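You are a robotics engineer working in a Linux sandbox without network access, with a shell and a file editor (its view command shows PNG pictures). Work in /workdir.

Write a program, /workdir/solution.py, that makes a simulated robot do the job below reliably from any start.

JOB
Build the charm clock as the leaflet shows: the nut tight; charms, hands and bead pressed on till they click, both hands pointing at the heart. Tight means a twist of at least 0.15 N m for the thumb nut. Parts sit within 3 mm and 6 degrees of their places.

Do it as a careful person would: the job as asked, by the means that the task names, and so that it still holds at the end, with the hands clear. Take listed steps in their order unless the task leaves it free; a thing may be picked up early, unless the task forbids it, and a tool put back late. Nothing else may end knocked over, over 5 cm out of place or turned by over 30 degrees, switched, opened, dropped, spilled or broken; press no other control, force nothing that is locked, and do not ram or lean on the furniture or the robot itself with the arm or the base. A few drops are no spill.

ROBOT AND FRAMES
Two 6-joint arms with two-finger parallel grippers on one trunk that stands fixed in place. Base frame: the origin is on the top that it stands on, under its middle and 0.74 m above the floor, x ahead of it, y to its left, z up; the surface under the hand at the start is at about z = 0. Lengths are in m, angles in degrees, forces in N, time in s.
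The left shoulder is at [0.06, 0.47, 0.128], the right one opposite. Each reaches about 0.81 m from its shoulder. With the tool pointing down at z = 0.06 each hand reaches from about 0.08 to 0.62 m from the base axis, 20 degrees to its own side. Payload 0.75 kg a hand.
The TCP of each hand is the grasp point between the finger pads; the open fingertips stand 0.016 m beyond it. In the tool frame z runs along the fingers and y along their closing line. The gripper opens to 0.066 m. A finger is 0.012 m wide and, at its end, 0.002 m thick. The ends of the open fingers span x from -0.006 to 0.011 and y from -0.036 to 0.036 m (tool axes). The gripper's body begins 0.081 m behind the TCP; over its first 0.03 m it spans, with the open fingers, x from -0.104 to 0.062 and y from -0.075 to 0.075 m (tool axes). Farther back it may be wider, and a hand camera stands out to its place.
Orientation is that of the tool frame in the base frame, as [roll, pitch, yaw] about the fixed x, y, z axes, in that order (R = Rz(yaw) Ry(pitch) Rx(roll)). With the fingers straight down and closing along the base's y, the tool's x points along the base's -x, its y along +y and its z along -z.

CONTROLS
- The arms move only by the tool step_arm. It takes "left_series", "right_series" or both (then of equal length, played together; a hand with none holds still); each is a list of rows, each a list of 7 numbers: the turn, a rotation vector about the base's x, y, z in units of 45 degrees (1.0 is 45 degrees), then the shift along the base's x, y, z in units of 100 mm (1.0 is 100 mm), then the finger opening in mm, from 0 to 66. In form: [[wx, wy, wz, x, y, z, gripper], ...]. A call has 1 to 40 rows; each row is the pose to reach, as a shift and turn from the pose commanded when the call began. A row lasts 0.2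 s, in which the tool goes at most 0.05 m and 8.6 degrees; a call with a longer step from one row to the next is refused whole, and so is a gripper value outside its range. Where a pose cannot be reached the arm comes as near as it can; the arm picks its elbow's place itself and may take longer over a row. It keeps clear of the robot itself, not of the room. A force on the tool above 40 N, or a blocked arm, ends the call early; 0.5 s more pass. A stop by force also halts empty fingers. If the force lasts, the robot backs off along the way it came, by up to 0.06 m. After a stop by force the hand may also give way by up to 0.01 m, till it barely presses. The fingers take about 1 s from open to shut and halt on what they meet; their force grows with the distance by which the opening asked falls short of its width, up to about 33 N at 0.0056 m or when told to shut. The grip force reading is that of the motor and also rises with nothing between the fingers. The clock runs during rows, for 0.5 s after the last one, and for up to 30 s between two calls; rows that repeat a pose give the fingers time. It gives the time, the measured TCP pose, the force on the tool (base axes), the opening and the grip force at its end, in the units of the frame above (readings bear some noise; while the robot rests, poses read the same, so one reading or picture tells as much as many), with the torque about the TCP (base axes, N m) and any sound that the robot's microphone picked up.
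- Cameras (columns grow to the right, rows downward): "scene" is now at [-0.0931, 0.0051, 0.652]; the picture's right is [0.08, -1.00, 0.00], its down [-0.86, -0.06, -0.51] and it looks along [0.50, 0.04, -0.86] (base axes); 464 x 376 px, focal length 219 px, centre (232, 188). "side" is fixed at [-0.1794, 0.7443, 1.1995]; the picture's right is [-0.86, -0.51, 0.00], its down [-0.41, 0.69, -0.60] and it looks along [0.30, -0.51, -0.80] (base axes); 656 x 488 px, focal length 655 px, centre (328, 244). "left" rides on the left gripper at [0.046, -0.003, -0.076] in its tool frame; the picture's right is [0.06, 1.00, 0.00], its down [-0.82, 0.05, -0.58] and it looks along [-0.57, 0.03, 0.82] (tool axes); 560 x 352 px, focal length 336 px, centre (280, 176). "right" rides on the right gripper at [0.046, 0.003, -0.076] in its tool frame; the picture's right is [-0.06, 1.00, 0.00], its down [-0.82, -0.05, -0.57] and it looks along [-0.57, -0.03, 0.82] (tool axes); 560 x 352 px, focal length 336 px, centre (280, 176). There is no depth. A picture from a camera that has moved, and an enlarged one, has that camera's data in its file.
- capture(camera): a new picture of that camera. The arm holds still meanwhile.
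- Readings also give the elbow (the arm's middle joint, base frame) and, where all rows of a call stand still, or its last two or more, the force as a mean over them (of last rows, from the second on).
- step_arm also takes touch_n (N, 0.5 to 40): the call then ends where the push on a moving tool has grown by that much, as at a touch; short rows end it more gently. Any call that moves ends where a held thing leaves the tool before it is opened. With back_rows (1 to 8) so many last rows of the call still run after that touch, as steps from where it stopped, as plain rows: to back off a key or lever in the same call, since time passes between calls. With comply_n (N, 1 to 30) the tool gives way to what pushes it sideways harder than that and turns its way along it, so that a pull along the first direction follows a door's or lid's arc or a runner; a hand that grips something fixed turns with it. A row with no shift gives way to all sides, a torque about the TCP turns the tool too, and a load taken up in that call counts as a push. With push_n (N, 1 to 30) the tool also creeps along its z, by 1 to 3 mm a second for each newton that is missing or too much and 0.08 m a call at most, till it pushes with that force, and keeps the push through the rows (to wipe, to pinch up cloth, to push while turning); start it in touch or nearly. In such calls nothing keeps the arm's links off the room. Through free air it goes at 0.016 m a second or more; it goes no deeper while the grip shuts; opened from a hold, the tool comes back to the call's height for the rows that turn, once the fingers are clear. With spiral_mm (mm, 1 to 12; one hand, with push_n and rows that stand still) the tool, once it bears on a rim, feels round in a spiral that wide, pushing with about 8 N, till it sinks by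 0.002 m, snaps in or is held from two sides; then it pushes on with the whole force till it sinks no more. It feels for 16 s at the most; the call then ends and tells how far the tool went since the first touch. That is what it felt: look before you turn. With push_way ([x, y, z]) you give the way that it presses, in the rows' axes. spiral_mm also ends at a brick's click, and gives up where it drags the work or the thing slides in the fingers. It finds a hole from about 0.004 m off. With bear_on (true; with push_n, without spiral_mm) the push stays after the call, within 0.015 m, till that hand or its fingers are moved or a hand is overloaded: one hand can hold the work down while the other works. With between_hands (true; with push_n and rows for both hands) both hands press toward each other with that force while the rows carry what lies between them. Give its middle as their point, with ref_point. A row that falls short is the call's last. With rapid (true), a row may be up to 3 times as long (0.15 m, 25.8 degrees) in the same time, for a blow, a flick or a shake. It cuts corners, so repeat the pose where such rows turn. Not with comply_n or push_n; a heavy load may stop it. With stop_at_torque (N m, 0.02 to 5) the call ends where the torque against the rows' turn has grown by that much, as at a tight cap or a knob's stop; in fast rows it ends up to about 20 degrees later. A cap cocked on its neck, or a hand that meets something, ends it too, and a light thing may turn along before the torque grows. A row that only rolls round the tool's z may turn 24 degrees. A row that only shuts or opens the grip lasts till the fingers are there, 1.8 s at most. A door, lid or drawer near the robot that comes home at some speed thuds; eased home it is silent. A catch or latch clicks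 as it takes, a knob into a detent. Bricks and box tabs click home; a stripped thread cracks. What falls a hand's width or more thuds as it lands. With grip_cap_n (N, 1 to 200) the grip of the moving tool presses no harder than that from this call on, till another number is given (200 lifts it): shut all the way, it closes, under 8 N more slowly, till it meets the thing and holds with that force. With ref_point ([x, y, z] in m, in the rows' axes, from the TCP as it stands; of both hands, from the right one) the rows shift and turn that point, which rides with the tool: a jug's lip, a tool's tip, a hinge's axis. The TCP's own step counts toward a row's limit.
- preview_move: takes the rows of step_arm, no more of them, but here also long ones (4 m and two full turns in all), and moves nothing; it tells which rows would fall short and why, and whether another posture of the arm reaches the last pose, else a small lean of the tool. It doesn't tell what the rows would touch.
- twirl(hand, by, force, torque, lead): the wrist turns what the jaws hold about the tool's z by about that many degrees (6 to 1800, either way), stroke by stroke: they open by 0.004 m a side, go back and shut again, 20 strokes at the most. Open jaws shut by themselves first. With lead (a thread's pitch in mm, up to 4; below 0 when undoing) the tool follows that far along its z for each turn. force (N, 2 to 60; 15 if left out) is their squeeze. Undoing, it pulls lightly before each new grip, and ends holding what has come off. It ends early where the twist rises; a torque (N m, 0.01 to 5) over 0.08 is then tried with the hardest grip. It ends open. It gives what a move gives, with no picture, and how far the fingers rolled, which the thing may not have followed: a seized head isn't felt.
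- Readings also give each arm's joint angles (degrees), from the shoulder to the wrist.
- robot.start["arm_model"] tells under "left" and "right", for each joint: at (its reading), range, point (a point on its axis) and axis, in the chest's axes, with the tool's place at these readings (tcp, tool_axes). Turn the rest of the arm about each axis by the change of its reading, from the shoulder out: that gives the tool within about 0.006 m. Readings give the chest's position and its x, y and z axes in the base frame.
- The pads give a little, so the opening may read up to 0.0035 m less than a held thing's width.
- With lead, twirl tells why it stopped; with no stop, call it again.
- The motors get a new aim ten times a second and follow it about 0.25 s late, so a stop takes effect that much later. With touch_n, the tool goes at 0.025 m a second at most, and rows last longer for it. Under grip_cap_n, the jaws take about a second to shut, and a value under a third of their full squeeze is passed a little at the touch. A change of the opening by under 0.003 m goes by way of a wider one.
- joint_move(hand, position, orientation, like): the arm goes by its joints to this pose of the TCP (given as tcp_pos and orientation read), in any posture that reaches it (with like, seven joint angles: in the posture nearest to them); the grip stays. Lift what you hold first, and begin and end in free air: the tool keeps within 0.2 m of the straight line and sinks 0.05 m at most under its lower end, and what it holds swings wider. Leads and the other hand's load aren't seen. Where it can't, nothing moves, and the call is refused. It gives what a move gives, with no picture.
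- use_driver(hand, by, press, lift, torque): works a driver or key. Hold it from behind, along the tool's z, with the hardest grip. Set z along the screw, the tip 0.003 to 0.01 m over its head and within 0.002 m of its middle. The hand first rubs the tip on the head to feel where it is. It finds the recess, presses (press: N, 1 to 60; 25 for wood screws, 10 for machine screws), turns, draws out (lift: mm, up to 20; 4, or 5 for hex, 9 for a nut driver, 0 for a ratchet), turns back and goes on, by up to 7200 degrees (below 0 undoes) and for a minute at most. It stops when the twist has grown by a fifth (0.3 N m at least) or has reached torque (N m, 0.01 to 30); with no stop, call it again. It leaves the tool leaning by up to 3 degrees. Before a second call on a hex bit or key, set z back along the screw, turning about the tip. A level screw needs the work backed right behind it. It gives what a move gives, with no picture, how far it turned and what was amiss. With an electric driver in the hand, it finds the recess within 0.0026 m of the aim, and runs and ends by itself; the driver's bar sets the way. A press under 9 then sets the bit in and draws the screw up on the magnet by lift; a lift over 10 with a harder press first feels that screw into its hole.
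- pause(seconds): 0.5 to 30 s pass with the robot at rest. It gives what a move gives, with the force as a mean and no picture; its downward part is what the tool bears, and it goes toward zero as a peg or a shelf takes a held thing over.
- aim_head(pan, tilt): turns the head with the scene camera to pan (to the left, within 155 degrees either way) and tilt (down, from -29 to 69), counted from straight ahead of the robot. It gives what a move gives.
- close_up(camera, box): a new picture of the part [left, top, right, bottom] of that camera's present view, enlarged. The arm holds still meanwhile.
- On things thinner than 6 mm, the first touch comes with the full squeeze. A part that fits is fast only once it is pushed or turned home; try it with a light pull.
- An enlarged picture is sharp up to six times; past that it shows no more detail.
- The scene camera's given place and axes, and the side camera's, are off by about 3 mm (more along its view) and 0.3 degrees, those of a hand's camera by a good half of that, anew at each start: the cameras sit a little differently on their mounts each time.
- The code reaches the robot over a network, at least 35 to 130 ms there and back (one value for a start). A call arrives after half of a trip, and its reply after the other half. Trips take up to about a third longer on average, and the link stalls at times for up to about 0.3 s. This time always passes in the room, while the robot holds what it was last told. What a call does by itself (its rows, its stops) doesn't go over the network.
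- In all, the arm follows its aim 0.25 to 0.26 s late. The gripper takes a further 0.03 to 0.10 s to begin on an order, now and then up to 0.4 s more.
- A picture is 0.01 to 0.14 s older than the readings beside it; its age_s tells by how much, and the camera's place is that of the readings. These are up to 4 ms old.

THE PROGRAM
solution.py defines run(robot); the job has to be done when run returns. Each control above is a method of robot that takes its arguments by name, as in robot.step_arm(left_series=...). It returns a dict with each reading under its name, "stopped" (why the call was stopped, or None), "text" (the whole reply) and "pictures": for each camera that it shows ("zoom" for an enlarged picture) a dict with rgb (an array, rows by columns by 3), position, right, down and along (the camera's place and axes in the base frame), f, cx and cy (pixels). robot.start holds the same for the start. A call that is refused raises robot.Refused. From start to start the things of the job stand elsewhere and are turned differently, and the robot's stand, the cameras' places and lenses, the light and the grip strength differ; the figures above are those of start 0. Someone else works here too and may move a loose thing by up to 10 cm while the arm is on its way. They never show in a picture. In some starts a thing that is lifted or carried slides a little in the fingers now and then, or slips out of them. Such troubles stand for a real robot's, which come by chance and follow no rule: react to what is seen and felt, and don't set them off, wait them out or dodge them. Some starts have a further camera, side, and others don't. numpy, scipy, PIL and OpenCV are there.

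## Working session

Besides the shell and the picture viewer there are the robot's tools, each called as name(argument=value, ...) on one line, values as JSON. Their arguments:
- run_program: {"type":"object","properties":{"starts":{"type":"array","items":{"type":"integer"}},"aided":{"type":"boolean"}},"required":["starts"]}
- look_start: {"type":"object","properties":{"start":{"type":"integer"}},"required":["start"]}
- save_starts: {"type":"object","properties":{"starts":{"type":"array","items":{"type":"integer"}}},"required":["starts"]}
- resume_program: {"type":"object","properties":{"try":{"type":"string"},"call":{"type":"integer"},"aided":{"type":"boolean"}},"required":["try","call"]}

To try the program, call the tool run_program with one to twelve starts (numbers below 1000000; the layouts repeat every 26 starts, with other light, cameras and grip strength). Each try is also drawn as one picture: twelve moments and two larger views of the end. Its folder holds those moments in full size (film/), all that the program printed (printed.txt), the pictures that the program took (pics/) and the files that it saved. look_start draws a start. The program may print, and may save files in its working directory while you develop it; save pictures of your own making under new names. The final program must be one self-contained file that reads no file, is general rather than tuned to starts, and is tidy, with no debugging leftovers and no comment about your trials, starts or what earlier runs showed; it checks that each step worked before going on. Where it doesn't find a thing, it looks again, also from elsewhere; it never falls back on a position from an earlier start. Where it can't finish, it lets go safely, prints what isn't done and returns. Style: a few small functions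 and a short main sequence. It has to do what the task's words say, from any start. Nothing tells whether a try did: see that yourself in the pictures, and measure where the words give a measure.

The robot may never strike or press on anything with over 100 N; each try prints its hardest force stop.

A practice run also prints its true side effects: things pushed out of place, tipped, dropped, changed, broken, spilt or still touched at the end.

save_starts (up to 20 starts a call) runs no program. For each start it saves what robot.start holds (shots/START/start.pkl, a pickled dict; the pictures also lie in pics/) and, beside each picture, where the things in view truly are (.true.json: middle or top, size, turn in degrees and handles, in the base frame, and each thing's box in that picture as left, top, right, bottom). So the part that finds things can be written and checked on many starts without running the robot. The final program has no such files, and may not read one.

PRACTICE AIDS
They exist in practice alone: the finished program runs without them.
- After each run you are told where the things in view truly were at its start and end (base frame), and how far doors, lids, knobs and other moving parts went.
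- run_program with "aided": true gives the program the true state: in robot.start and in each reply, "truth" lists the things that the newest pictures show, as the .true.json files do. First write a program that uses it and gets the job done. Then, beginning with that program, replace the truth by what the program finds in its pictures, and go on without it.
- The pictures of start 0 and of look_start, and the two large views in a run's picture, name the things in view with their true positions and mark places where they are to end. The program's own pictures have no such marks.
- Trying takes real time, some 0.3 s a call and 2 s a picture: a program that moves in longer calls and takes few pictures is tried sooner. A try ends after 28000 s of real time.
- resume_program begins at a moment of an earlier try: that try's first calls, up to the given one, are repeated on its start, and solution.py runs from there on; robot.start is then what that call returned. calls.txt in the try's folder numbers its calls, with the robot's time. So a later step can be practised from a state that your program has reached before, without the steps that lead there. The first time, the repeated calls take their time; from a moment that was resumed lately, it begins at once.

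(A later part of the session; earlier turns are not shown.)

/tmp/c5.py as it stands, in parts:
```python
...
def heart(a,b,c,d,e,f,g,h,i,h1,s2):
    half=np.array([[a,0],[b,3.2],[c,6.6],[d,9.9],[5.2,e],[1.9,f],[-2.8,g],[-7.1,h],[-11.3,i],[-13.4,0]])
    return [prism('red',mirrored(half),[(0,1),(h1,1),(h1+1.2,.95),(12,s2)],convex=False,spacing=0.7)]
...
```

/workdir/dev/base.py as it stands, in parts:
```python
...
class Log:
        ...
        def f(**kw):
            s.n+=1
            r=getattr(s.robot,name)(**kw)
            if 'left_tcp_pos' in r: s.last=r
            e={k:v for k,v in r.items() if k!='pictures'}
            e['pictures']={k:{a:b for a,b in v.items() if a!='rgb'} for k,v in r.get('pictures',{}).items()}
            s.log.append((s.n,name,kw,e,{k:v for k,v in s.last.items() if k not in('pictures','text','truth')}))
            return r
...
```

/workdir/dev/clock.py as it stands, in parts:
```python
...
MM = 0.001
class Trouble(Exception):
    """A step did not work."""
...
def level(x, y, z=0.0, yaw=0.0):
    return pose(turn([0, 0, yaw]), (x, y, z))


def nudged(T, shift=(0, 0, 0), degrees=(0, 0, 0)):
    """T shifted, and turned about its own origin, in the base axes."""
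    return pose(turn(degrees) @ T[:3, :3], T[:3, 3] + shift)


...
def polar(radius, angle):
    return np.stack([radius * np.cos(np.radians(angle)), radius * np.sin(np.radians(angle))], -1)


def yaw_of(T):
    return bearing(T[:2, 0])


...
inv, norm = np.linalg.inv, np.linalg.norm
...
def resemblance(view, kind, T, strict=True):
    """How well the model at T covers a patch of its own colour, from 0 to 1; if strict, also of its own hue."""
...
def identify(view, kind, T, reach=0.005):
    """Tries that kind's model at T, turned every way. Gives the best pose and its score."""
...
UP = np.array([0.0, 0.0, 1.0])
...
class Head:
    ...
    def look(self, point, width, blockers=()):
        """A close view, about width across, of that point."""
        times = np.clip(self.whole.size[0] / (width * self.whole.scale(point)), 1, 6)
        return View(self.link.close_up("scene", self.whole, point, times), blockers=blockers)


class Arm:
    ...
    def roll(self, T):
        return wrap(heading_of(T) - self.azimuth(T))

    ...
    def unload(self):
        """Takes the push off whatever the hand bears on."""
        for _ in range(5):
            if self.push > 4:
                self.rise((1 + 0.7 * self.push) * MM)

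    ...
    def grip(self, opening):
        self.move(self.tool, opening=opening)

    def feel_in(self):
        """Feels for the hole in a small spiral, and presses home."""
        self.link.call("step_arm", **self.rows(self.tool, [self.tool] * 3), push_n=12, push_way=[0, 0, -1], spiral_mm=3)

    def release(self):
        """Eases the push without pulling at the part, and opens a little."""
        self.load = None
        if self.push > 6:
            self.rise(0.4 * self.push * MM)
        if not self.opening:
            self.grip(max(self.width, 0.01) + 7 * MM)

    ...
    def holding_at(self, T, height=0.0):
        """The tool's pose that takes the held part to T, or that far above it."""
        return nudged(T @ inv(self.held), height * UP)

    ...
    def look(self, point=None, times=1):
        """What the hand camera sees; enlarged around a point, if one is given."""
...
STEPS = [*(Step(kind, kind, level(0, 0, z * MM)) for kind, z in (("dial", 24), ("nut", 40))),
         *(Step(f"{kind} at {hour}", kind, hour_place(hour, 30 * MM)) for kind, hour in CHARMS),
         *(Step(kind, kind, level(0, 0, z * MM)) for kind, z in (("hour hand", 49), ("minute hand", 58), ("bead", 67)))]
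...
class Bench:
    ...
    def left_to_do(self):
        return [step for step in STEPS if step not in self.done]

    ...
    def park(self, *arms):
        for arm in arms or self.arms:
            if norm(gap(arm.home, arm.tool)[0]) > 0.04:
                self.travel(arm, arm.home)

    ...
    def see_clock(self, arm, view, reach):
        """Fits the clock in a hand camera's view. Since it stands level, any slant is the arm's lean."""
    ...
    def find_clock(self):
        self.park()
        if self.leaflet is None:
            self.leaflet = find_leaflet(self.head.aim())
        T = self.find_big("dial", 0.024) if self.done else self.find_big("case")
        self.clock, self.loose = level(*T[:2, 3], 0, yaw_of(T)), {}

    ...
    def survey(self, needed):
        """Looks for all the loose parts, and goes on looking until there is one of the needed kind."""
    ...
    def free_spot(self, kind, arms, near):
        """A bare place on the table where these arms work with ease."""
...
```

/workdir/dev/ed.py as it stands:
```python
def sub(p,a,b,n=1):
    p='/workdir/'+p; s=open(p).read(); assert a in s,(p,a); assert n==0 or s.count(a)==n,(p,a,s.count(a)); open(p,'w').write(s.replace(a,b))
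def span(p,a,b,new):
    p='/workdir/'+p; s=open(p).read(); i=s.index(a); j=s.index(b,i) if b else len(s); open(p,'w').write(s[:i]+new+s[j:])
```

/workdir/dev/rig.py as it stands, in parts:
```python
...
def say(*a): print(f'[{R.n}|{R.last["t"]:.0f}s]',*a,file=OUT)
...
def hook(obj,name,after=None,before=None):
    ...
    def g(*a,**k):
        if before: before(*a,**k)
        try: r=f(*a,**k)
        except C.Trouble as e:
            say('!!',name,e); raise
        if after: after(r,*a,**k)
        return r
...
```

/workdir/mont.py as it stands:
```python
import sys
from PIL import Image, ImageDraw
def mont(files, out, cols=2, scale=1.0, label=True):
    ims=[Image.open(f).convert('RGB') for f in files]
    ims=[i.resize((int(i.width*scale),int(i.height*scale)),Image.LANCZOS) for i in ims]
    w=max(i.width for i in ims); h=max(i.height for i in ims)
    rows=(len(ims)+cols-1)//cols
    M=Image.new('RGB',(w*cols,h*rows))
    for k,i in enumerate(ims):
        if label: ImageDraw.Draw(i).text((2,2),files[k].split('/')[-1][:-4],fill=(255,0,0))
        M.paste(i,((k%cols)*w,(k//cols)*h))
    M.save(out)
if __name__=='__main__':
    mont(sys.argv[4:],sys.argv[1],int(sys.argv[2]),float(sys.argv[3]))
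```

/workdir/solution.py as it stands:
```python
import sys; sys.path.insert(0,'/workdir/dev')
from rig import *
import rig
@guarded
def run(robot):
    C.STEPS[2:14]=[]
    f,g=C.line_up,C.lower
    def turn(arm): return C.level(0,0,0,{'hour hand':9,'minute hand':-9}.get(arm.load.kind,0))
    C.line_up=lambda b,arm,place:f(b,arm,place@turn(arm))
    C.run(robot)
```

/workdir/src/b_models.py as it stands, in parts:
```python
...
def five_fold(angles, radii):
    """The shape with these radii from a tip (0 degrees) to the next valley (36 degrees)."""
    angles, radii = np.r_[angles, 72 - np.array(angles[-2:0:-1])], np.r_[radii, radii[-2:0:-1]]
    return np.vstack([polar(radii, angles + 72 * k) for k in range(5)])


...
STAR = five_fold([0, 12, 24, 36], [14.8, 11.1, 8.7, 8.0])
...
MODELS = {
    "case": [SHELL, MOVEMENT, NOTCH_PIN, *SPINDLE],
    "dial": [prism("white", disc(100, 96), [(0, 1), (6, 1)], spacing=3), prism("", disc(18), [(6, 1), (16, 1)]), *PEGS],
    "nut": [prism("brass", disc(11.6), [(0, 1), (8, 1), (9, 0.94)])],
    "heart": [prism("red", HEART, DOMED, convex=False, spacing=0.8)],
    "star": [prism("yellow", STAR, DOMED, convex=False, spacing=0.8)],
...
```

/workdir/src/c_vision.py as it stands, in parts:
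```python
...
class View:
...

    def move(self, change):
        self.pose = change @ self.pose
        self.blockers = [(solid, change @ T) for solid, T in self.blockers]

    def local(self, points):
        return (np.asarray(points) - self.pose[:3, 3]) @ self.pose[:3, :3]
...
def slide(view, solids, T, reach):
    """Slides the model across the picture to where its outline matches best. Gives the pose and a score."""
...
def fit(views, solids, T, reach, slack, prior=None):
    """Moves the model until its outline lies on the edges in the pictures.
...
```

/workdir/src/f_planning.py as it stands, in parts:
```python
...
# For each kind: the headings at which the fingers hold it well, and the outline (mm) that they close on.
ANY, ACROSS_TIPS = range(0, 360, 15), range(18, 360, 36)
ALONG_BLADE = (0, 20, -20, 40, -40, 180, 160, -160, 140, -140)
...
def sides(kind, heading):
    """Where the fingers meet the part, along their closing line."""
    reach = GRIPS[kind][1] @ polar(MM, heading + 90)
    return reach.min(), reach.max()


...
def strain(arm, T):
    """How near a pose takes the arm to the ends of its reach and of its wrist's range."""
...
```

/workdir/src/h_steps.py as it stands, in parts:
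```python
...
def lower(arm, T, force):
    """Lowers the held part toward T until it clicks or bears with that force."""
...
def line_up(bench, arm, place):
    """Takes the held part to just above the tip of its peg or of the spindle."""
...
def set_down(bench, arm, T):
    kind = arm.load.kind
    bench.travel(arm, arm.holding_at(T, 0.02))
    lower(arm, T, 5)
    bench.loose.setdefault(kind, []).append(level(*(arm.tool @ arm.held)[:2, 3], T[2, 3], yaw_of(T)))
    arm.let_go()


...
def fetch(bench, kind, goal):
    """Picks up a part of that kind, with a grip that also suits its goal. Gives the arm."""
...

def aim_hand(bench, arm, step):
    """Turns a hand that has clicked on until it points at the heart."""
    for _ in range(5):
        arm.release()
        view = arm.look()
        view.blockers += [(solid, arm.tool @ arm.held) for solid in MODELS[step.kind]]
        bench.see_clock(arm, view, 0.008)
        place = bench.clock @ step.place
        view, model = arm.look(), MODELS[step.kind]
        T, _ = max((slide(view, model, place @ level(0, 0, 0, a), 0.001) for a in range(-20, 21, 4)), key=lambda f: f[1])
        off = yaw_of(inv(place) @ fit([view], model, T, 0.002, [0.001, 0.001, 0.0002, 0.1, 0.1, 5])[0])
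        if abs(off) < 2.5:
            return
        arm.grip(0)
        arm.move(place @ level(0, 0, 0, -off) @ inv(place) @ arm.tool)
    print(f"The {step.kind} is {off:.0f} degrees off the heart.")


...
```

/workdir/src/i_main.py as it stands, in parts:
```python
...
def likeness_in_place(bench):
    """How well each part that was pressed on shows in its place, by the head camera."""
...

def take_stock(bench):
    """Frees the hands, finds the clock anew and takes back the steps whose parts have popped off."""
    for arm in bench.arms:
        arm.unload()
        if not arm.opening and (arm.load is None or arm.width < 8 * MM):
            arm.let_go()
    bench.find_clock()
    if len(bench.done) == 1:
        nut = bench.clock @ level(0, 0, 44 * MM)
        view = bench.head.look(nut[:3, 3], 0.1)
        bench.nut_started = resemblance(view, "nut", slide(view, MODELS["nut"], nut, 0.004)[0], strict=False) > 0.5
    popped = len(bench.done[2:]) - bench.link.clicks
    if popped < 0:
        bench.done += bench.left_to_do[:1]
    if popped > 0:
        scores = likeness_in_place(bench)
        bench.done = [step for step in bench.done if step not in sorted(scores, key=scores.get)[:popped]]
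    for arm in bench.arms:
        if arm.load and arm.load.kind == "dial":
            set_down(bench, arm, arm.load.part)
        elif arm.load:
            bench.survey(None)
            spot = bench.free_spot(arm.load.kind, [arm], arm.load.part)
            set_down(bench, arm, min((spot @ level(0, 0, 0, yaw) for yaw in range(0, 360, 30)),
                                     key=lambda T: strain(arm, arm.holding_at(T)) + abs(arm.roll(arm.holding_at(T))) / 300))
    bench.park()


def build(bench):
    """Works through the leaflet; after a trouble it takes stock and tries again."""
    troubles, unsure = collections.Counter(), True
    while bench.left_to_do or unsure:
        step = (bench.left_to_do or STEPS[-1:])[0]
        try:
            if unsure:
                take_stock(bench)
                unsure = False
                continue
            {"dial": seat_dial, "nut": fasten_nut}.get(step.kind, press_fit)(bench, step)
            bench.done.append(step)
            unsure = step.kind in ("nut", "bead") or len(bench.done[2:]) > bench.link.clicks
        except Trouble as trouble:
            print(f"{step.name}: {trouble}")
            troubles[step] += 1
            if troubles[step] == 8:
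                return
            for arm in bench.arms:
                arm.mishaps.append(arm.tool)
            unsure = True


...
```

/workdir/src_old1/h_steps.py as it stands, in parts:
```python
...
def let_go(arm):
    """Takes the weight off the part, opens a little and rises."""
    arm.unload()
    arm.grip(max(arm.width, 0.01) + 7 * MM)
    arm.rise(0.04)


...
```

```bash
cd /workdir && cat dev/rig.py dev/t6.py dev/full.py dev/sum.py dev/ed.py use.sh dev/build.py
```

```text
"""dev harness: logging, overlays, checkpoints"""
import sys,pickle,os,time,traceback,functools
import numpy as np, cv2
import clock as C
from base import Log
from an import overlay
np.set_printoptions(precision=1, suppress=True, linewidth=200, floatmode='fixed')
R=None; T0=time.time(); fits=[]; OUT=None
def say(*a): print(f'[{R.n}|{R.last["t"]:.0f}s]',*a,file=OUT)
def P(T): return f'{T[:3,3]*1000} y{C.yaw_of(T):.1f} t{C.tilt_of(T):.1f}'
def flush():
    global fits
    if fits:
        v=fits[-1][0]; last={}
        for w,S,T,sh,n,pose in fits:
            if w is v: last[S[0].colour+str(len(S)>3)]=(S,v.pose@np.linalg.inv(pose)@T,sh,n)
        keep=v.blockers,v.mask; v.blockers=[b for b in v.blockers][:4]; v.mask=None
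        im=overlay(v,[(S,T,(255,0,0) if len(S)>3 else (0,255,0)) for S,T,sh,n in last.values()],k=1.5)
        v.blockers,v.mask=keep
        cv2.putText(im,f'{fits[-1][4]} '+' '.join(f'{x[2]:.2f}' for x in last.values()),(4,20),0,0.7,(255,0,255),2)
        os.makedirs('ov',exist_ok=True); cv2.imwrite(f'ov/{fits[-1][4]:04d}.jpg',im[...,::-1])
    fits=[]
def hook(obj,name,after=None,before=None):
    f=getattr(obj,name)
    @functools.wraps(f)
    def g(*a,**k):
        if before: before(*a,**k)
        try: r=f(*a,**k)
        except C.Trouble as e:
            say('!!',name,e); raise
        if after: after(r,*a,**k)
        return r
    setattr(obj,name,g)
def setup(robot):
    global R,OUT
    R=Log(robot); OUT=open('out.txt','w',buffering=1)
    def onfit(r,views,S,*a,**k):
        if fits and fits[-1][0] is not views[0]: flush()
        if R.log and R.log[-1][1] in('capture','close_up'): fits.append((views[0],S,r[0],r[1],R.n,views[0].pose.copy()))
    hook(C,'fit',onfit)
    st={}
    def bmove(arm,*g,**k): st['a']=arm.tool
    def onmove(r,arm,*g,**k):
        n=arm.link.now; s,t=C.gap(g[-1],st['a']); s2,t2=C.gap(arm.tool,st['a'])
        ex=' '.join(str(n.get(k)) for k in ('heard','stopped',arm.side+' hand out of reach, approached as far as the arm can') if n.get(k))
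        say(f'   {arm.side[0]} cmd{s*1000}{np.linalg.norm(t):.0f}° got{s2*1000} z{arm.tool[2,3]*1000:.1f} F{np.array(n[arm.side+"_wrist_force"])} Tz{arm.twist:.2f} w{arm.width*1000:.1f}',ex)
    hook(C.Arm,'move',onmove,bmove)
    hook(C.Arm,'twirl',lambda r,arm,a,**k:say(f'   twirl {a:.0f} roll {arm.roll(arm.tool):.1f} z{arm.tool[2,3]*1000:.1f} Fz{arm.push:.1f} Tz{arm.twist:.2f} w{arm.width*1000:.1f}','' if r else 'STOP',arm.link.now.get('heard') or ''))
    hook(C.Arm,'can_reach',lambda r,arm,*g:r or say('  preview',arm.side,g[1][:3,3]*1000,f'{C.heading_of(g[1]):.0f}',R.log[-1][3]['text'][25:110]))
    hook(C,'sight',lambda r,v,kind,T,*a:say(' sight',kind,P(r),'d',C.gap(r,T)[0]*1000,f'share {fits[-1][3]:.2f}' if fits else ''))
    def bh(arm,*a): st['h']=arm.held
    hook(C,'see_held',lambda r,arm,v:say(' held',arm.load.kind,arm.held[:3,3]*1000,'d',C.gap(arm.held,st['h'])[0]*1000,C.gap(arm.held,st['h'])[1],f'share {fits[-1][3]:.2f}' if fits else '','SLID'*int(np.linalg.norm(C.gap(arm.held,st['h'])[0])>0.0025 or np.linalg.norm(C.gap(arm.held,st['h'])[1])>6)),bh)
    def bc(b,*a,**k): st['c']=b.clock
    hook(C.Bench,'see_clock',lambda r,b,arm,*a,**k:say(' clock',P(b.clock),'d',C.gap(b.clock,st['c'])[0]*1000,'lean',arm.lean,f'share {fits[-1][3]:.2f}' if fits else ''),bc)
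    hook(C.Bench,'follow_clock',lambda r,b,*a,**k:say(' follow',P(b.clock),'d',C.gap(b.clock,st['c'])[0]*1000,f'share {fits[-1][3]:.2f}' if fits else ''),bc)
    hook(C.Bench,'find_clock',lambda r,b:say('find_clock',P(b.clock),'leaflet',None if b.leaflet is None else P(b.leaflet)))
    hook(C.Bench,'survey',lambda r,b,*a,**k:say('survey',{k:[(T[:2,3]*1000).round().astype(int).tolist() for T in v] for k,v in b.loose.items()}))
    hook(C.Arm,'find_fingers',lambda r,a:say('mount',a.side,a.mount_error*1000,f'share {fits[-1][3]:.2f}'))
    hook(C,'pick_up',None,lambda b,p:say(f'PICK {p.kind} {p.arm.side} cost {p.cost:.1f} at {P(p.part)} heading {C.heading_of(p.part@p.grip):.0f} tilt {np.degrees(np.arcsin(p.grip[2,0])):.0f} spin {p.spin}'))
    def bl(arm,T,*a,**k): say(' lower from',C.gap(arm.holding_at(T),arm.tool)[0]*1000,C.gap(arm.holding_at(T),arm.tool)[1])
    hook(C,'lower',lambda r,arm,T,*a,**k:say(' lowered to',C.gap(arm.holding_at(T),arm.tool)[0]*1000,C.gap(arm.holding_at(T),arm.tool)[1],f'F{arm.push:.0f}'),bl)
    hook(C,'set_down',None,lambda b,arm,T:say('SET_DOWN',arm.load.kind,P(T)))
    hook(C,'pin_shows',lambda r,b,T:say('pin_shows',r,P(T)))
    hook(C,'stroke',lambda r,arm:say(f'stroke twist {r:.2f}'))
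    hook(C,'take_stock',None,lambda b:say('TAKE_STOCK clicks',b.link.clicks,'done',len(b.done)))
    def pre(b,step): say('STEP',step.name,f'real {time.time()-T0:.0f}s'); checkpoint(b,f'c{R.n}',quiet=True)
    for n in ('seat_dial','fasten_nut','press_fit'): hook(C,n,lambda r,b,step:say('DONE',step.name),pre)
    hook(C.Link,'call',lambda r,l,c,**k:(r.get('stopped') or r.get('heard') not in(None,'snap')) and c=='step_arm' and 'spiral_mm' not in k and 'torque grew' not in str(r.get('stopped')) and say('EVENT',r.get('heard'),r.get('stopped')))
    seen=set()
    def tr(r,l,c,**k):
        for t in r.get('truth') or []:
            key=(t['name'],*np.round(np.array(t['centre'])*100),t['tilt']//10)
            if c=='close_up' and t['tilt']>12 and key not in seen and not any(a.load for a in st['b'].arms): seen.add(key); say('TILTED',t['name'],t['centre'],t['tilt'])
    hook(C.Link,'call',tr)
    hook(C.Bench,'park',None,lambda b,*a:st.__setitem__('b',b))
    def dump(view,model,near,reach):
        os.makedirs('mc',exist_ok=True)
        pickle.dump(dict(rgb=(view.rgb*255).round().astype(np.uint8),pose=view.pose,f=view.f,centre=view.centre,blockers=[(s.rings,s.convex,T) for s,T in view.blockers],done=[C.STEPS.index(s) for s in st['b'].done],near=near,reach=reach),open(f'mc/{R.n:04d}.pkl','wb'))
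    hook(C,'match_clock',lambda r,*a:r[1]<0.85 and (say(f' match {r[1]:.2f}'),dump(*a)))
    return R
def checkpoint(b,name,quiet=False):
    r=b.link.robot; b.link.robot=None; keep=b.link.now,b.done
    b.link.now={k:v for k,v in b.link.now.items() if k!='pictures'}; b.done=[C.STEPS.index(s) for s in b.done]
    views=[v for v in (b.table,getattr(b.head,'whole',None),*(getattr(a,'seen',None) for a in b.arms)) if v is not None]
    store=[(v,v.rgb,v.maps,v.mask) for v in views]
    for v in views: v.maps={}; v.mask=None; v.rgb=v.rgb.astype(np.float16) if v is b.table else None
    os.makedirs('ck',exist_ok=True); pickle.dump(b,open(f'ck/{name}.pkl','wb')); b.link.robot=r; b.link.now,b.done=keep
    for v,*x in store[::-1]: v.rgb,v.maps,v.mask=x
    if not quiet: say('CHECKPOINT',name,'call',R.n,f'real {time.time()-T0:.0f}s')
def restore(path):
    b=pickle.load(open(path,'rb')); b.link.robot=R; b.done=[C.STEPS[i] for i in b.done]
    if b.table is not None: b.table.rgb=b.table.rgb.astype(np.float32)
    b.link.call('pause',seconds=0.5); return b
def truth(cam,*names,near=None):
    for t in R.capture(camera=cam).get('truth',[]):
        if t['name'] in names or near is not None and np.linalg.norm(np.array(t['centre'][:2])-near[:2])<0.015: say('  TRUTH',t['name'],np.array(t['centre'])*1000,t['yaw'],t['tilt'])
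def guarded(f):
    def run(robot):
        setup(robot)
        try: f(R)
        except Exception: traceback.print_exc(file=OUT); traceback.print_exc(limit=-2,file=sys.stdout)
        flush(); R.save(); say(f'END real {time.time()-T0:.0f}s')
    return run
_setup=setup
def setup(robot):
    r=_setup(robot)
    hook(C.Arm,'feel_in',lambda r,arm:say('SPIRAL',arm.link.now.get('heard'),str(arm.link.now.get('stopped'))[30:90]))
    def rel(r,arm): say(' release',f'roll {arm.roll(arm.tool):.1f}')
    hook(C.Arm,'release',rel)
    def aimed(r,b,arm,step):
        v,S,T=fits[-1][:3]; say('AIMED',step.kind,f'{C.yaw_of(C.inv(b.clock)@T):.1f} share {fits[-1][3]:.2f}')
    hook(C,'aim_hand',aimed)
    return r
from rig import *
import rig
@guarded
def run(robot):
    C.STEPS[2:14]=[]
    f,g=C.line_up,C.lower
    def turn(arm): return C.level(0,0,0,{'hour hand':9,'minute hand':-9}.get(arm.load.kind,0))
    C.line_up=lambda b,arm,place:f(b,arm,place@turn(arm))
    C.run(robot)
from rig import *
@guarded
def run(robot):
    C.run(robot)
"""summary of runs: python3 dev/sum.py 027 028 ..."""
import sys,glob,re
for a in sys.argv[1:]:
  for d in sorted(glob.glob(f'/workdir/runs/{a}*')):
    try: L=open(d+'/out.txt').read().split('\n')
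    except Exception: continue
    print('=====',d.split('/')[-1],'done',sum('] DONE' in l for l in L),'lowers',sum('lower from' in l for l in L),'relay/aside',sum('SET_DOWN' in l for l in L),L[-2][:60])
    seen=None
    for l in L:
        if re.search(r'SPIRAL|AIMED|EVENT|TILTED|SLID|Traceback|Error|!! (press_fit|seat_dial|fasten_nut|take_stock)|pin_shows False',l) or 'out of reach, ' in l and 0: print('  ',l[:170])
def sub(p,a,b,n=1):
    p='/workdir/'+p; s=open(p).read(); assert a in s,(p,a); assert n==0 or s.count(a)==n,(p,a,s.count(a)); open(p,'w').write(s.replace(a,b))
def span(p,a,b,new):
    p='/workdir/'+p; s=open(p).read(); i=s.index(a); j=s.index(b,i) if b else len(s); open(p,'w').write(s[:i]+new+s[j:])
#!/bin/bash
echo "import sys; sys.path.insert(0,'/workdir/dev')" > /workdir/solution.py; cat /workdir/dev/$1.py >> /workdir/solution.py; date
import glob
s=''.join(open(f).read() for f in sorted(glob.glob('/workdir/src/[a-z]_*.py')))
open('/workdir/dev/clock.py','w').write(s.rstrip()+'\n')
```

```bash
cd /workdir && ls runs/028_start130 | head -20; for d in runs/028_* runs/033_*; do echo == $d; awk '/STEP hour hand/{f=1} /DONE minute/{f=0} f' $d/out.txt | grep -E 'lower from|lowered to|AIMED|STEP' | cut -c1-110; done
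```

```text
calls.txt
ck
film
film.png
log.pkl
out.txt
ov
pics
printed.txt
solution.py
== runs/028_start130
[489|508s] STEP hour hand real 965s
[506|527s]  lower from [ -0.7   0.9 -30.1] [0.1 0.3 0.2]
[516|536s]  lowered to [ 0.5 -0.3  0.0] [0.1 0.1 0.2] F8
[519|538s] STEP minute hand real 1016s
[547|571s]  lower from [ -1.2  -0.7 -27.7] [ 1.2  0.6 -0.4]
[556|578s]  lowered to [-1.1  0.2  1.7] [ 1.3  0.5 -0.5] F17
[560|584s] STEP minute hand real 1100s
[574|596s] STEP minute hand real 1119s
[601|620s]  lower from [  0.7  -0.7 -16.5] [ 0.4  0.6 -0.7]
[608|626s]  lowered to [-0.4 -0.8 -2.1] [ 0.5  0.3 -1.0] F14
[619|635s]  lower from [  0.5   0.2 -19.2] [-1.2  0.3 -0.5]
[627|642s]  lowered to [ -2.4   3.5 -17.4] [ 1.0  1.1 -0.6] F18
[634|648s]  lower from [  1.3  -0.7 -20.1] [-0.1  0.3  1.3]
[641|654s]  lowered to [ -3.9   1.4 -17.0] [1.9 0.8 0.8] F21
[654|671s]  lower from [ -1.3  -1.2 -25.0] [ 0.4  0.0 -0.2]
[661|676s]  lowered to [-0.5  1.7 -4.1] [1.1 0.4 0.2] F16
[665|683s] STEP minute hand real 1266s
[682|698s]  lower from [ -0.0   0.6 -19.4] [-0.0 -0.2  0.8]
[689|704s]  lowered to [ 0.2 -0.0 -1.2] [-0.1 -0.2  0.5] F10
== runs/028_start131
== runs/028_start133
[564|518s] STEP hour hand real 1051s
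[572|530s] STEP hour hand real 1068s
[598|552s]  lower from [ -0.4   0.4 -28.2] [ 0.7 -0.3  0.3]
[608|560s]  lowered to [-0.1  0.8 -0.3] [1.1 0.1 0.4] F10
[611|563s] STEP minute hand real 1144s
[627|580s]  lower from [  1.5  -0.0 -22.2] [-0.1  0.4 -0.4]
[631|584s]  lowered to [ -1.2   2.8 -17.5] [ 0.9  0.5 -0.7] F14
[641|591s]  lower from [  0.3   0.4 -23.3] [-0.0 -0.7  0.6]
[650|599s]  lowered to [-1.7  0.6 -2.5] [1.2 0.0 0.4] F13
== runs/028_start135
[666|581s] STEP hour hand real 1156s
[685|603s]  lower from [ -0.1  -1.0 -25.2] [ 0.4 -0.2 -0.2]
[694|611s]  lowered to [-0.2 -0.1  0.5] [ 0.7  0.2 -0.1] F8
[697|615s] STEP minute hand real 1200s
[713|632s]  lower from [  1.0  -0.1 -18.6] [ 0.0 -0.1  0.2]
[720|638s]  lowered to [ 0.0 -0.1 -0.8] [0.3 0.2 0.4] F7
== runs/028_start136
[716|604s] STEP hour hand real 1174s
[741|629s]  lower from [  0.5  -0.1 -26.0] [-0.2  0.0 -0.1]
[751|637s]  lowered to [-0.2 -0.0  2.6] [ 0.5  0.8 -0.0] F2
[753|640s] STEP minute hand real 1222s
[779|670s]  lower from [ -0.1  -1.8 -30.2] [ 0.7  0.9 -0.6]
[789|677s]  lowered to [-0.2  0.6  2.6] [ 1.2  1.2 -0.5] F12
[793|683s] STEP minute hand real 1283s
[809|699s]  lower from [  0.7   0.0 -16.2] [-1.3 -0.5 -0.5]
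[815|704s]  lowered to [  0.6   3.1 -15.7] [ 0.4  0.9 -0.3] F13
[822|710s]  lower from [ -0.6  -0.7 -17.5] [-1.1 -0.6  0.1]
[830|716s]  lowered to [ -1.3   2.6 -15.8] [1.3 1.1 0.1] F16
[837|722s]  lower from [  0.3  -0.3 -21.6] [-0.4 -0.3  0.0]
[847|730s]  lowered to [ -1.9   4.9 -19.1] [2.4 1.6 0.1] F21
[862|747s]  lower from [  0.7  -0.2 -29.0] [ 1.3  0.5 -0.2]
[869|752s]  lowered to [ 0.1  0.1 -4.7] [ 1.3  0.5 -0.1] F7
[873|759s] STEP minute hand real 1422s
[889|776s]  lower from [ -0.5   0.5 -20.9] [-0.2 -0.3 -0.6]
[896|782s]  lowered to [-0.6  0.2 -0.2] [ 0.2 -0.1 -0.5] F6
== runs/028_start140
[553|598s] STEP hour hand real 1104s
[571|622s]  lower from [  0.7   0.6 -28.3] [-0.5 -0.0 -0.0]
[582|632s]  lowered to [-0.9  0.1  0.2] [ 0.2  0.1 -0.6] F10
[585|635s] STEP minute hand real 1160s
[601|652s]  lower from [  0.9   0.9 -21.9] [0.4 0.2 0.5]
[608|659s]  lowered to [-0.3 -0.4 -0.7] [ 0.5 -0.0  0.4] F9
== runs/033_start133
== runs/033_start136
== runs/033_start140
```

```bash
cd /workdir && cat dev/base.py | head -40; python3 - <<'E'
import pickle,numpy as np
L=pickle.load(open('runs/028_start133/log.pkl','rb'))
for e in L[::-1]:
    r=e[3]
    if r.get('truth') and len(r['truth'])>10:
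        print(e[0],e[1])
        for t in r['truth']: print({k:t[k] for k in t if k in('name','centre','yaw','tilt')})
        break
E
```

```text
import numpy as np, pickle, os, sys, time
from scipy.spatial.transform import Rotation as Rot
np.set_printoptions(precision=4, suppress=True, linewidth=160)
SH={'left':np.array([0.06,0.47,0.128]),'right':np.array([0.06,-0.47,0.128])}
def proj(c, p):
    d = np.array(p) - c['position']
    z = d @ c['along']
    return np.stack([c['cx'] + c['f']*(d@c['right'])/z, c['cy'] + c['f']*(d@c['down'])/z],-1)
def down(yaw, tilt=0):
    return Rot.from_euler('z', yaw, degrees=True)*Rot.from_euler('y', -tilt, degrees=True)*Rot.from_euler('xyz',[180,0,180],degrees=True)
class Log:
    def __init__(s, robot):
        s.robot=robot; s.last=robot.start; s.log=[]; s.start=robot.start; s.Refused=robot.Refused; s.n=0
    def __getattr__(s, name):
        def f(**kw):
            s.n+=1
            r=getattr(s.robot,name)(**kw)
            if 'left_tcp_pos' in r: s.last=r
            e={k:v for k,v in r.items() if k!='pictures'}
            e['pictures']={k:{a:b for a,b in v.items() if a!='rgb'} for k,v in r.get('pictures',{}).items()}
            s.log.append((s.n,name,kw,e,{k:v for k,v in s.last.items() if k not in('pictures','text','truth')}))
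            return r
        return f
    def save(s): pickle.dump(s.log,open('log.pkl','wb'))
class Arm:
    def __init__(s, robot, h):
        s.robot, s.h = robot, h; s.g=robot.last[h+'_width']*1000; s.g=min(66,s.g)
    @property
    def p(s): return np.array(s.robot.last[s.h+'_tcp_pos'])
    @property
    def R(s): return Rot.from_euler('xyz', s.robot.last[s.h+'_orientation'], degrees=True)
    def rel(s, d, w=(0,0,0), g=None, step=0.04, hold=1, say=True, **kw):
        g = s.g if g is None else g
        d=np.array(d,float); w=np.array(w,float)
        n = int(max(1, np.ceil(np.linalg.norm(d)/step), np.ceil(np.degrees(np.linalg.norm(w))/8)))
        rows = [list(np.degrees(w)/45*i/n)+list(d*10*i/n)+[g] for i in range(1,n+1)]
        r = s.robot.step_arm(**{s.h+'_series': rows+[rows[-1]]*hold}, **kw)
        s.g=g
        if say: s.say(r)
        return r
865 close_up
{'name': 'clock case', 'centre': [0.198, -0.019, 0.037], 'yaw': -84.0, 'tilt': 0}
{'name': 'clock dial', 'centre': [0.198, -0.018, 0.032], 'yaw': -84.0, 'tilt': 0}
{'name': 'thumb nut', 'centre': [0.198, -0.019, 0.044], 'yaw': -153.0, 'tilt': 0}
{'name': 'flower charm', 'centre': [0.132, 0.013, 0.036], 'yaw': 6.0, 'tilt': 0}
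{'name': 'star charm', 'centre': [0.205, -0.092, 0.036], 'yaw': -138.0, 'tilt': 0}
{'name': 'flower charm', 'centre': [0.259, 0.026, 0.036], 'yaw': 78.0, 'tilt': 0}
{'name': 'heart charm', 'centre': [0.272, -0.01, 0.036], 'yaw': -83.0, 'tilt': 0}
{'name': 'flower charm', 'centre': [0.138, -0.06, 0.036], 'yaw': 78.0, 'tilt': 0}
{'name': 'flower charm', 'centre': [0.169, -0.085, 0.036], 'yaw': 6.0, 'tilt': 0}
{'name': 'star charm', 'centre': [0.191, 0.057, 0.036], 'yaw': 77.0, 'tilt': 0}
{'name': 'flower charm', 'centre': [0.241, -0.078, 0.036], 'yaw': -138.0, 'tilt': 0}
{'name': 'flower charm', 'centre': [0.265, -0.048, 0.036], 'yaw': 149.0, 'tilt': 0}
{'name': 'star charm', 'centre': [0.124, -0.026, 0.036], 'yaw': -139.0, 'tilt': 0}
{'name': 'flower charm', 'centre': [0.228, 0.049, 0.036], 'yaw': -138.0, 'tilt': 0}
{'name': 'flower charm', 'centre': [0.155, 0.042, 0.036], 'yaw': -66.0, 'tilt': 0}
{'name': 'hour hand', 'centre': [0.217, -0.017, 0.055], 'yaw': -85.0, 'tilt': 0}
```

```bash
cd /workdir && ls; ls *.png | head -50; ls shots | head -5; ls runs | head -30
```

```text
dev
lay.py
lay2.py
mont.py
pics
runs
shots
solution.py
src
src_old1
src_old2
start0
use.sh
0
1
10
11
12
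002_start1
004_start0
005_start0
006_start0
007_start0
008_start0
009_start0
010_start0
011_start0
012_start0
013_start0
014_start0
015_start0
016_start27
016_start33
016_start44
017_start53
017_start54
017_start55
017_start57
017_start60
017_start61
017_start64
017_start66
017_start72
017_start75
018_start0
018_start55
019_start0
020_start0ls: cannot access '*.png': No such file or directory
```

```bash
cd /workdir; ls pics | head -30; cat shots/0/pics/*scene*.true.json 2>/dev/null | head -c 1500 || ls shots/0
```

```text
m.png
{"time_s": 0.0, "things": [{"name": "clock case", "centre": [0.332, 0.007, 0.037], "size": [0.2, 0.2, 0.074], "yaw": -88.0, "tilt": 0, "foot_top_z": [0.0, 0.074], "box": [212, 150, 270, 202]}, {"name": "clock dial", "centre": [0.426, 0.399, 0.008], "size": [0.2, 0.2, 0.016], "yaw": 109.0, "tilt": 0, "foot_top_z": [0.0, 0.016], "box": [114, 130, 167, 172]}, {"name": "thumb nut", "centre": [0.11, 0.134, 0.005], "size": [0.024, 0.024, 0.009], "yaw": 129.0, "tilt": 0, "foot_top_z": [0.0, 0.009], "box": [192, 230, 200, 239]}, {"name": "flower charm", "centre": [0.274, -0.132, 0.006], "size": [0.028, 0.028, 0.012], "yaw": -31.0, "tilt": 0, "foot_top_z": [0.0, 0.012], "box": [277, 190, 286, 198]}, {"name": "star charm", "centre": [0.235, -0.249, 0.006], "size": [0.027, 0.028, 0.012], "yaw": 113.0, "tilt": 0, "foot_top_z": [0.0, 0.012], "box": [314, 202, 323, 210]}, {"name": "flower charm", "centre": [0.163, -0.308, 0.006], "size": [0.028, 0.028, 0.012], "yaw": -154.0, "tilt": 0, "foot_top_z": [0.0, 0.012], "box": [335, 223, 345, 233]}, {"name": "heart charm", "centre": [0.281, -0.312, 0.006], "size": [0.026, 0.023, 0.012], "yaw": -57.0, "tilt": 0, "foot_top_z": [0.0, 0.012], "box": [330, 190, 338, 198]}, {"name": "flower charm", "centre": [0.284, -0.19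, 0.006], "size": [0.028, 0.028, 0.012], "yaw": -45.0, "tilt": 0, "foot_top_z": [0.0, 0.012], "box": [293, 188, 303, 196]}, {"name": "flower charm", "centre": [0.288, -0.255, 0.006], "size": [0.028, 0.028, 0.012], "yaw": -20.0, "tilt":
```

```bash
cd /workdir && ls runs/002_start1/pics runs/002_start1/*.png | head -40; cat runs/002_start1/calls.txt | head -30
```

```text
runs/002_start1/pics:
000_left.json
000_left.png
000_right.json
000_right.png
000_scene.json
000_scene.png
000_side.json
000_side.pngls: cannot access 'runs/002_start1/*.png': No such file or directory
cat: runs/002_start1/calls.txt: No such file or directory
```

```bash
cd /workdir && for d in runs/004* runs/005* runs/006*; do echo $d; grep -n close_up $d/calls.txt | head -12 | cut -c1-140; done; ls runs/004_start0/pics | grep png | head -30
```

```text
runs/004_start0
4:4 4.0 s close_up
7:7 5.4 s close_up
runs/005_start0
5:5 6.1 s close_up
6:6 6.1 s close_up
7:7 6.2 s close_up
8:8 6.2 s close_up
11:11 9.5 s close_up
12:12 9.5 s close_up
13:13 9.6 s close_up
14:14 9.7 s close_up
15:15 9.7 s close_up
16:16 9.8 s close_up
runs/006_start0
6:6 6.3 s close_up
10:10 8.9 s close_up
14:14 12.1 s close_up
18:18 15.7 s close_up
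22:22 20.7 s close_up
26:26 24.1 s close_up
30:30 26.9 s close_up
34:34 30.3 s close_up
38:38 34.5 s close_up
39:39 34.6 s close_up
000_left.png
000_right.png
000_scene.png
000_side.png
003_scene.png
004_zoom.png
006_scene.png
007_zoom.png
```

View /workdir/runs/004_start0/pics/004_zoom.png

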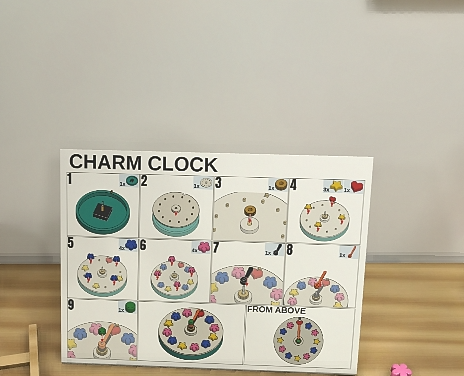

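```bash
cd /workdir && python3 mont.py pics/m.png 2 1.0 runs/005_start0/pics/00[5-8]_zoom.png; ls runs/006_start0/pics | grep zoom
```

```text
007_zoom.json
007_zoom.png
011_zoom.json
011_zoom.png
016_zoom.json
016_zoom.png
020_zoom.json
020_zoom.png
025_zoom.json
025_zoom.png
029_zoom.json
029_zoom.png
034_zoom.json
034_zoom.png
038_zoom.json
038_zoom.png
043_zoom.json
043_zoom.png
044_zoom.json
044_zoom.png
```

```bash
cd /workdir && ls runs/005_start0/pics | grep png | tr '\n' ' '; python3 mont.py pics/m.png 3 0.7 runs/005_start0/pics/0[01]*_zoom.png
```

```text
000_left.png 000_right.png 000_scene.png 000_side.png 005_scene.png 006_zoom.png 007_zoom.png 008_zoom.png 009_zoom.png 011_left.png 012_zoom.png 013_zoom.png 014_zoom.png 015_zoom.png 016_zoom.png 017_zoom.png 
```

View /workdir/pics/m.png

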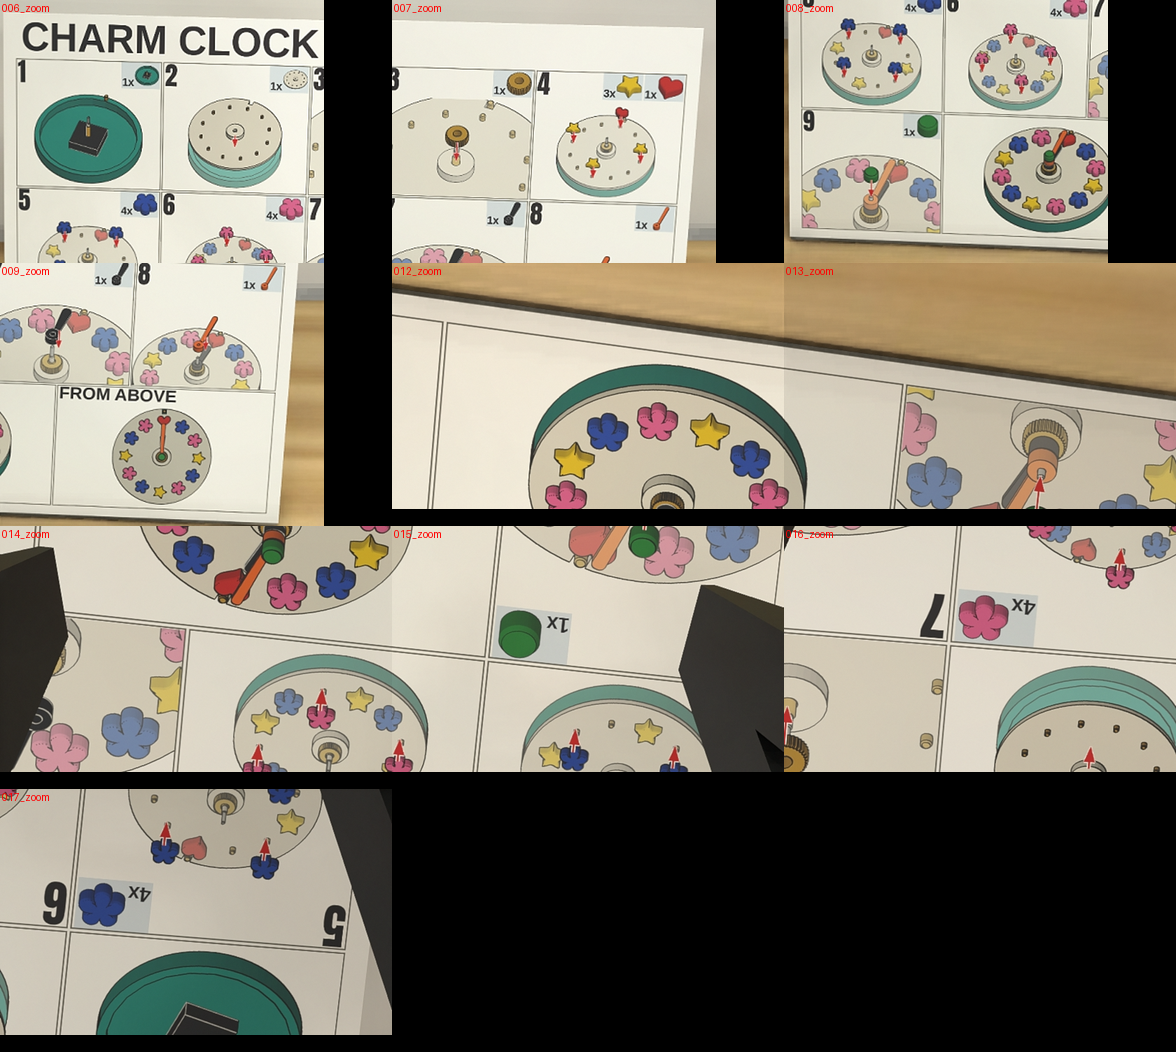

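```bash
cd /workdir && python3 - <<'E'
import cv2
im=cv2.imread('runs/005_start0/pics/009_zoom.png')
c=im[195:355,150:320]
cv2.imwrite('pics/m.png',cv2.resize(c,None,fx=4.5,fy=4.5,interpolation=cv2.INTER_CUBIC))
E
```

```text
(no output)
```

View /workdir/pics/m.png

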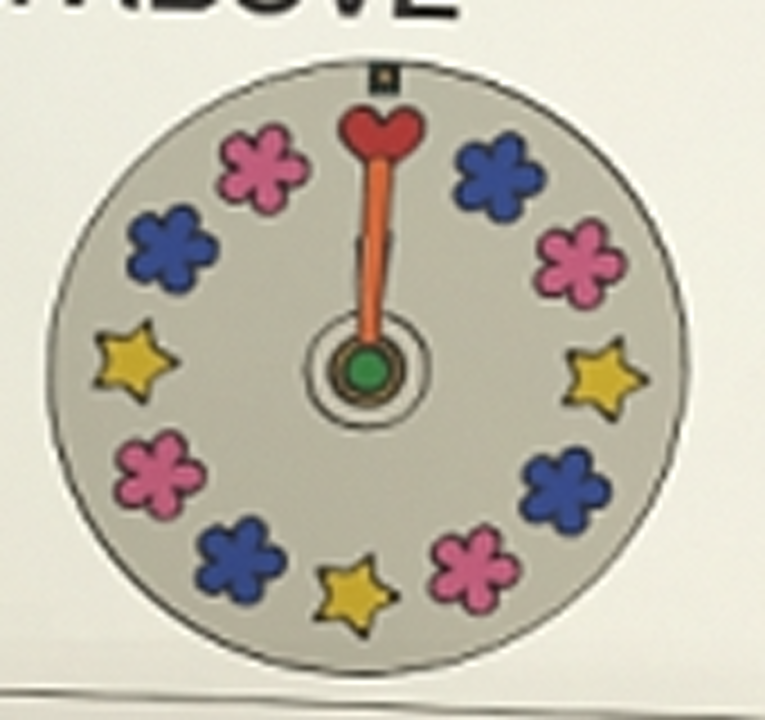

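```bash
cd /workdir && cat > /tmp/e.py <<'E'
import sys; sys.path.insert(0,'/workdir/dev')
from ed import *
sub('src/b_models.py','''    """The shape with these radii from a tip (0 degrees) to the next valley (36 degrees)."""''','''    """The shape with these radii from a tip (0 degrees) to the next valley (36 degrees), one tip toward three o'clock."""''')
sub('src/b_models.py','polar(radii, angles + 72 * k) for k','polar(radii, angles + 72 * k - 90) for k')
sub('src/f_planning.py','range(18, 360, 36)','range(0, 360, 36)')
sub('src/c_vision.py','''    def move(self, change):
        self.pose = change @ self.pose
        self.blockers = [(solid, change @ T) for solid, T in self.blockers]

''','')
span('src/h_steps.py','def aim_hand','',
'''def check_aim(bench, arm, step):
    """Looks whether a hand that has clicked on points at the heart. If not, it is eased off again."""
    model = MODELS[step.kind]
    arm.release()
    view = arm.look()
    view.blockers += [(solid, arm.tool @ arm.held) for solid in model]
    bench.see_clock(arm, view, 0.008)
    view, place = arm.look(), bench.clock @ step.place
    T, _ = max((slide(view, model, place @ level(0, 0, 0, a), 0.001) for a in range(-20, 21, 4)), key=lambda f: f[1])
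    T, share = fit([view], model, T, 0.002, [0.001, 0.001, 0.0002, 0.1, 0.1, 5])
    off = yaw_of(inv(place) @ T)
    if abs(off) > 5 and share > 0.6:
        arm.grip(0)
        for _ in range(5):
            if not arm.move(place @ level(0, 0, 0, -9 * np.sign(off)) @ inv(place) @ arm.tool):
                break
        raise Trouble(f"the {step.kind} was {off:.0f} degrees off the heart")


def press_fit(bench, step):
    """Presses a charm, a hand or the bead on until it clicks."""
    arm, clicks = fetch(bench, step.kind, bench.clock @ step.place), bench.link.clicks
    place = step.place @ level(0, 0, 0, arm.load.spin)
    for _ in range(3):
        line_up(bench, arm, place)
        if bench.link.clicks == clicks:
            lower(arm, bench.clock @ place, 7)
        if bench.link.clicks == clicks:
            arm.feel_in()
        if bench.link.clicks > clicks:
            if "hand" in step.kind:
                check_aim(bench, arm, step)
            return arm.let_go()
        arm.unload()
    raise Trouble(f"the {step.name} did not click")
''')
span('src/i_main.py','def take_stock','def build',
'''def recount(bench):
    """Brings the steps done into line with the clicks and pops that were heard."""
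    popped = len(bench.done[2:]) - bench.link.clicks
    if popped < 0:
        bench.done += bench.left_to_do[:1]
    if popped > 0:
        scores = likeness_in_place(bench)
        bench.done = [step for step in bench.done if step not in sorted(scores, key=scores.get)[:popped]]


def look_in_place(bench, step):
    """Notes whether the step's part already lies on its peg or on the spindle."""
    place = bench.clock @ step.place
    view = bench.head.look(place[:3, 3], 0.14)
    if step.kind == "nut":
        T = slide(view, MODELS["nut"], nudged(place, 4 * MM * UP), 0.004)[0]
        bench.nut_started = resemblance(view, "nut", T, strict=False) > 0.5
    elif step.kind != "dial":
        T, score = identify(view, step.kind, place)
        if score > 0.55:
            bench.loose[step.kind] = [level(*place[:3, 3], yaw_of(T))]


def put_aside(bench, arm):
    """Lays the held part on a bare place."""
    if arm.load.kind == "dial":
        return set_down(bench, arm, arm.load.part)
    bench.survey(None)
    spot = bench.free_spot(arm.load.kind, [arm], arm.load.part)
    set_down(bench, arm, min((spot @ level(0, 0, 0, yaw) for yaw in range(0, 360, 30)),
                             key=lambda T: strain(arm, arm.holding_at(T)) + abs(arm.roll(arm.holding_at(T))) / 300))


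def take_stock(bench):
    """Frees the hands, finds the clock anew and sees how far the job has got."""
    for arm in bench.arms:
        arm.unload()
        if not arm.opening and (arm.load is None or arm.width < 8 * MM):
            arm.let_go()
    bench.find_clock()
    recount(bench)
    for arm in bench.arms:
        if arm.load:
            put_aside(bench, arm)
    bench.park()
    if bench.left_to_do:
        look_in_place(bench, bench.left_to_do[0])


''')
sub('dev/rig.py',"hook(C,'aim_hand',aimed)","hook(C,'check_aim',aimed)\n    hook(C,'look_in_place',lambda r,b,step:step.kind!='dial' and (b.nut_started if step.kind=='nut' else len(b.loose.get(step.kind,[]))==1) and say('INPLACE?',step.name))")
E
python3 /tmp/e.py && python3 dev/build.py && python3 -c "
import sys; sys.path.insert(0,'dev'); import clock as C, numpy as np
for k in ('star','blue flower'): print([round(np.ptp(C.sides(k,h))*1000,1) for h in (0,18,36)])
print(C.STAR[:2])" && cat > dev/final.py <<'E'
"""end state from the truth in aided logs"""
import sys,glob,pickle,numpy as np
def wrap(a,p): return (a+p/2)%p-p/2
for a in sys.argv[1:]:
  for d in sorted(glob.glob(f'/workdir/runs/{a}*')):
    try: L=pickle.load(open(d+'/log.pkl','rb'))
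    except Exception: continue
    for e in L[::-1]:
        T=e[3].get('truth') or []
        if len(T)>8 and any(t['name']=='clock case' for t in T): break
    else: continue
    c=next(t for t in T if t['name']=='clock case'); out=[]
    for t in T:
        if 'charm' in t['name'] or 'hand' in t['name'] or 'dial' in t['name']:
            p=72 if t['name'][:4] in('star','flow') else 360
            out.append(f"{t['name'][:2]}{wrap(t['yaw']-c['yaw'],p):+.0f}")
    print(d.split('/')[-1],e[0],'/',L[-1][0],' '.join(out))
E
python3 dev/final.py 028; ./use.sh t6
```

```text
[np.float64(26.8), np.float64(28.2), np.float64(26.8)]
[np.float64(27.6), np.float64(28.4), np.float64(27.6)]
[[ 9.06238631e-16 -1.48000000e+01]
 [ 2.30781977e+00 -1.08574384e+01]]
028_start130 718 / 718 cl+0 fl+18 st+18 fl+18 he+1 fl+18 fl+19 st+18 fl+19 fl+19 st+18 fl+18 fl+18 ho-1
028_start131 1587 / 1587 cl-1 fl+19 st-29 fl+20 he+90 fl-8 fl+3 st+10 fl-5 fl+21 st+27 fl+15 fl-5 ho+146
028_start133 865 / 865 cl+0 fl+18 st+18 fl+18 he+1 fl+18 fl+18 st+17 fl+18 fl+17 st+17 fl+18 fl+18 ho-1
028_start135 752 / 752 cl+0 fl+18 st+17 fl+18 he+1 fl+17 fl+17 st+18 fl+18 fl+18 st+17 fl+17 fl+18 ho-1
028_start136 926 / 926 cl+0 fl+18 st+18 fl+18 he+1 fl+18 fl+18 st+18 fl+19 fl+17 st+18 fl+18 fl+19 ho+1
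028_start140 714 / 714 cl+0 fl+18 st+18 fl+18 he-1 fl+17 fl+18 st+19 fl+18 fl+18 st+18 fl+17 fl+18 ho+0
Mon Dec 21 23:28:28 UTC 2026
```

```bash
cd /workdir && cat > dev/t6.py <<'E'
from rig import *
import rig
@guarded
def run(robot):
    C.STEPS[2:14]=[]
    f=C.line_up; off={'hour hand':9,'minute hand':-9}; g=C.check_aim
    C.line_up=lambda b,arm,place:f(b,arm,place@C.level(0,0,0,off.get(arm.load.kind,0)))
    def aim(b,arm,step):
        off.pop(step.kind,0); g(b,arm,step)
    C.check_aim=aim
    C.run(robot)
E
./use.sh t6
```

```text
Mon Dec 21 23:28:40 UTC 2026
```

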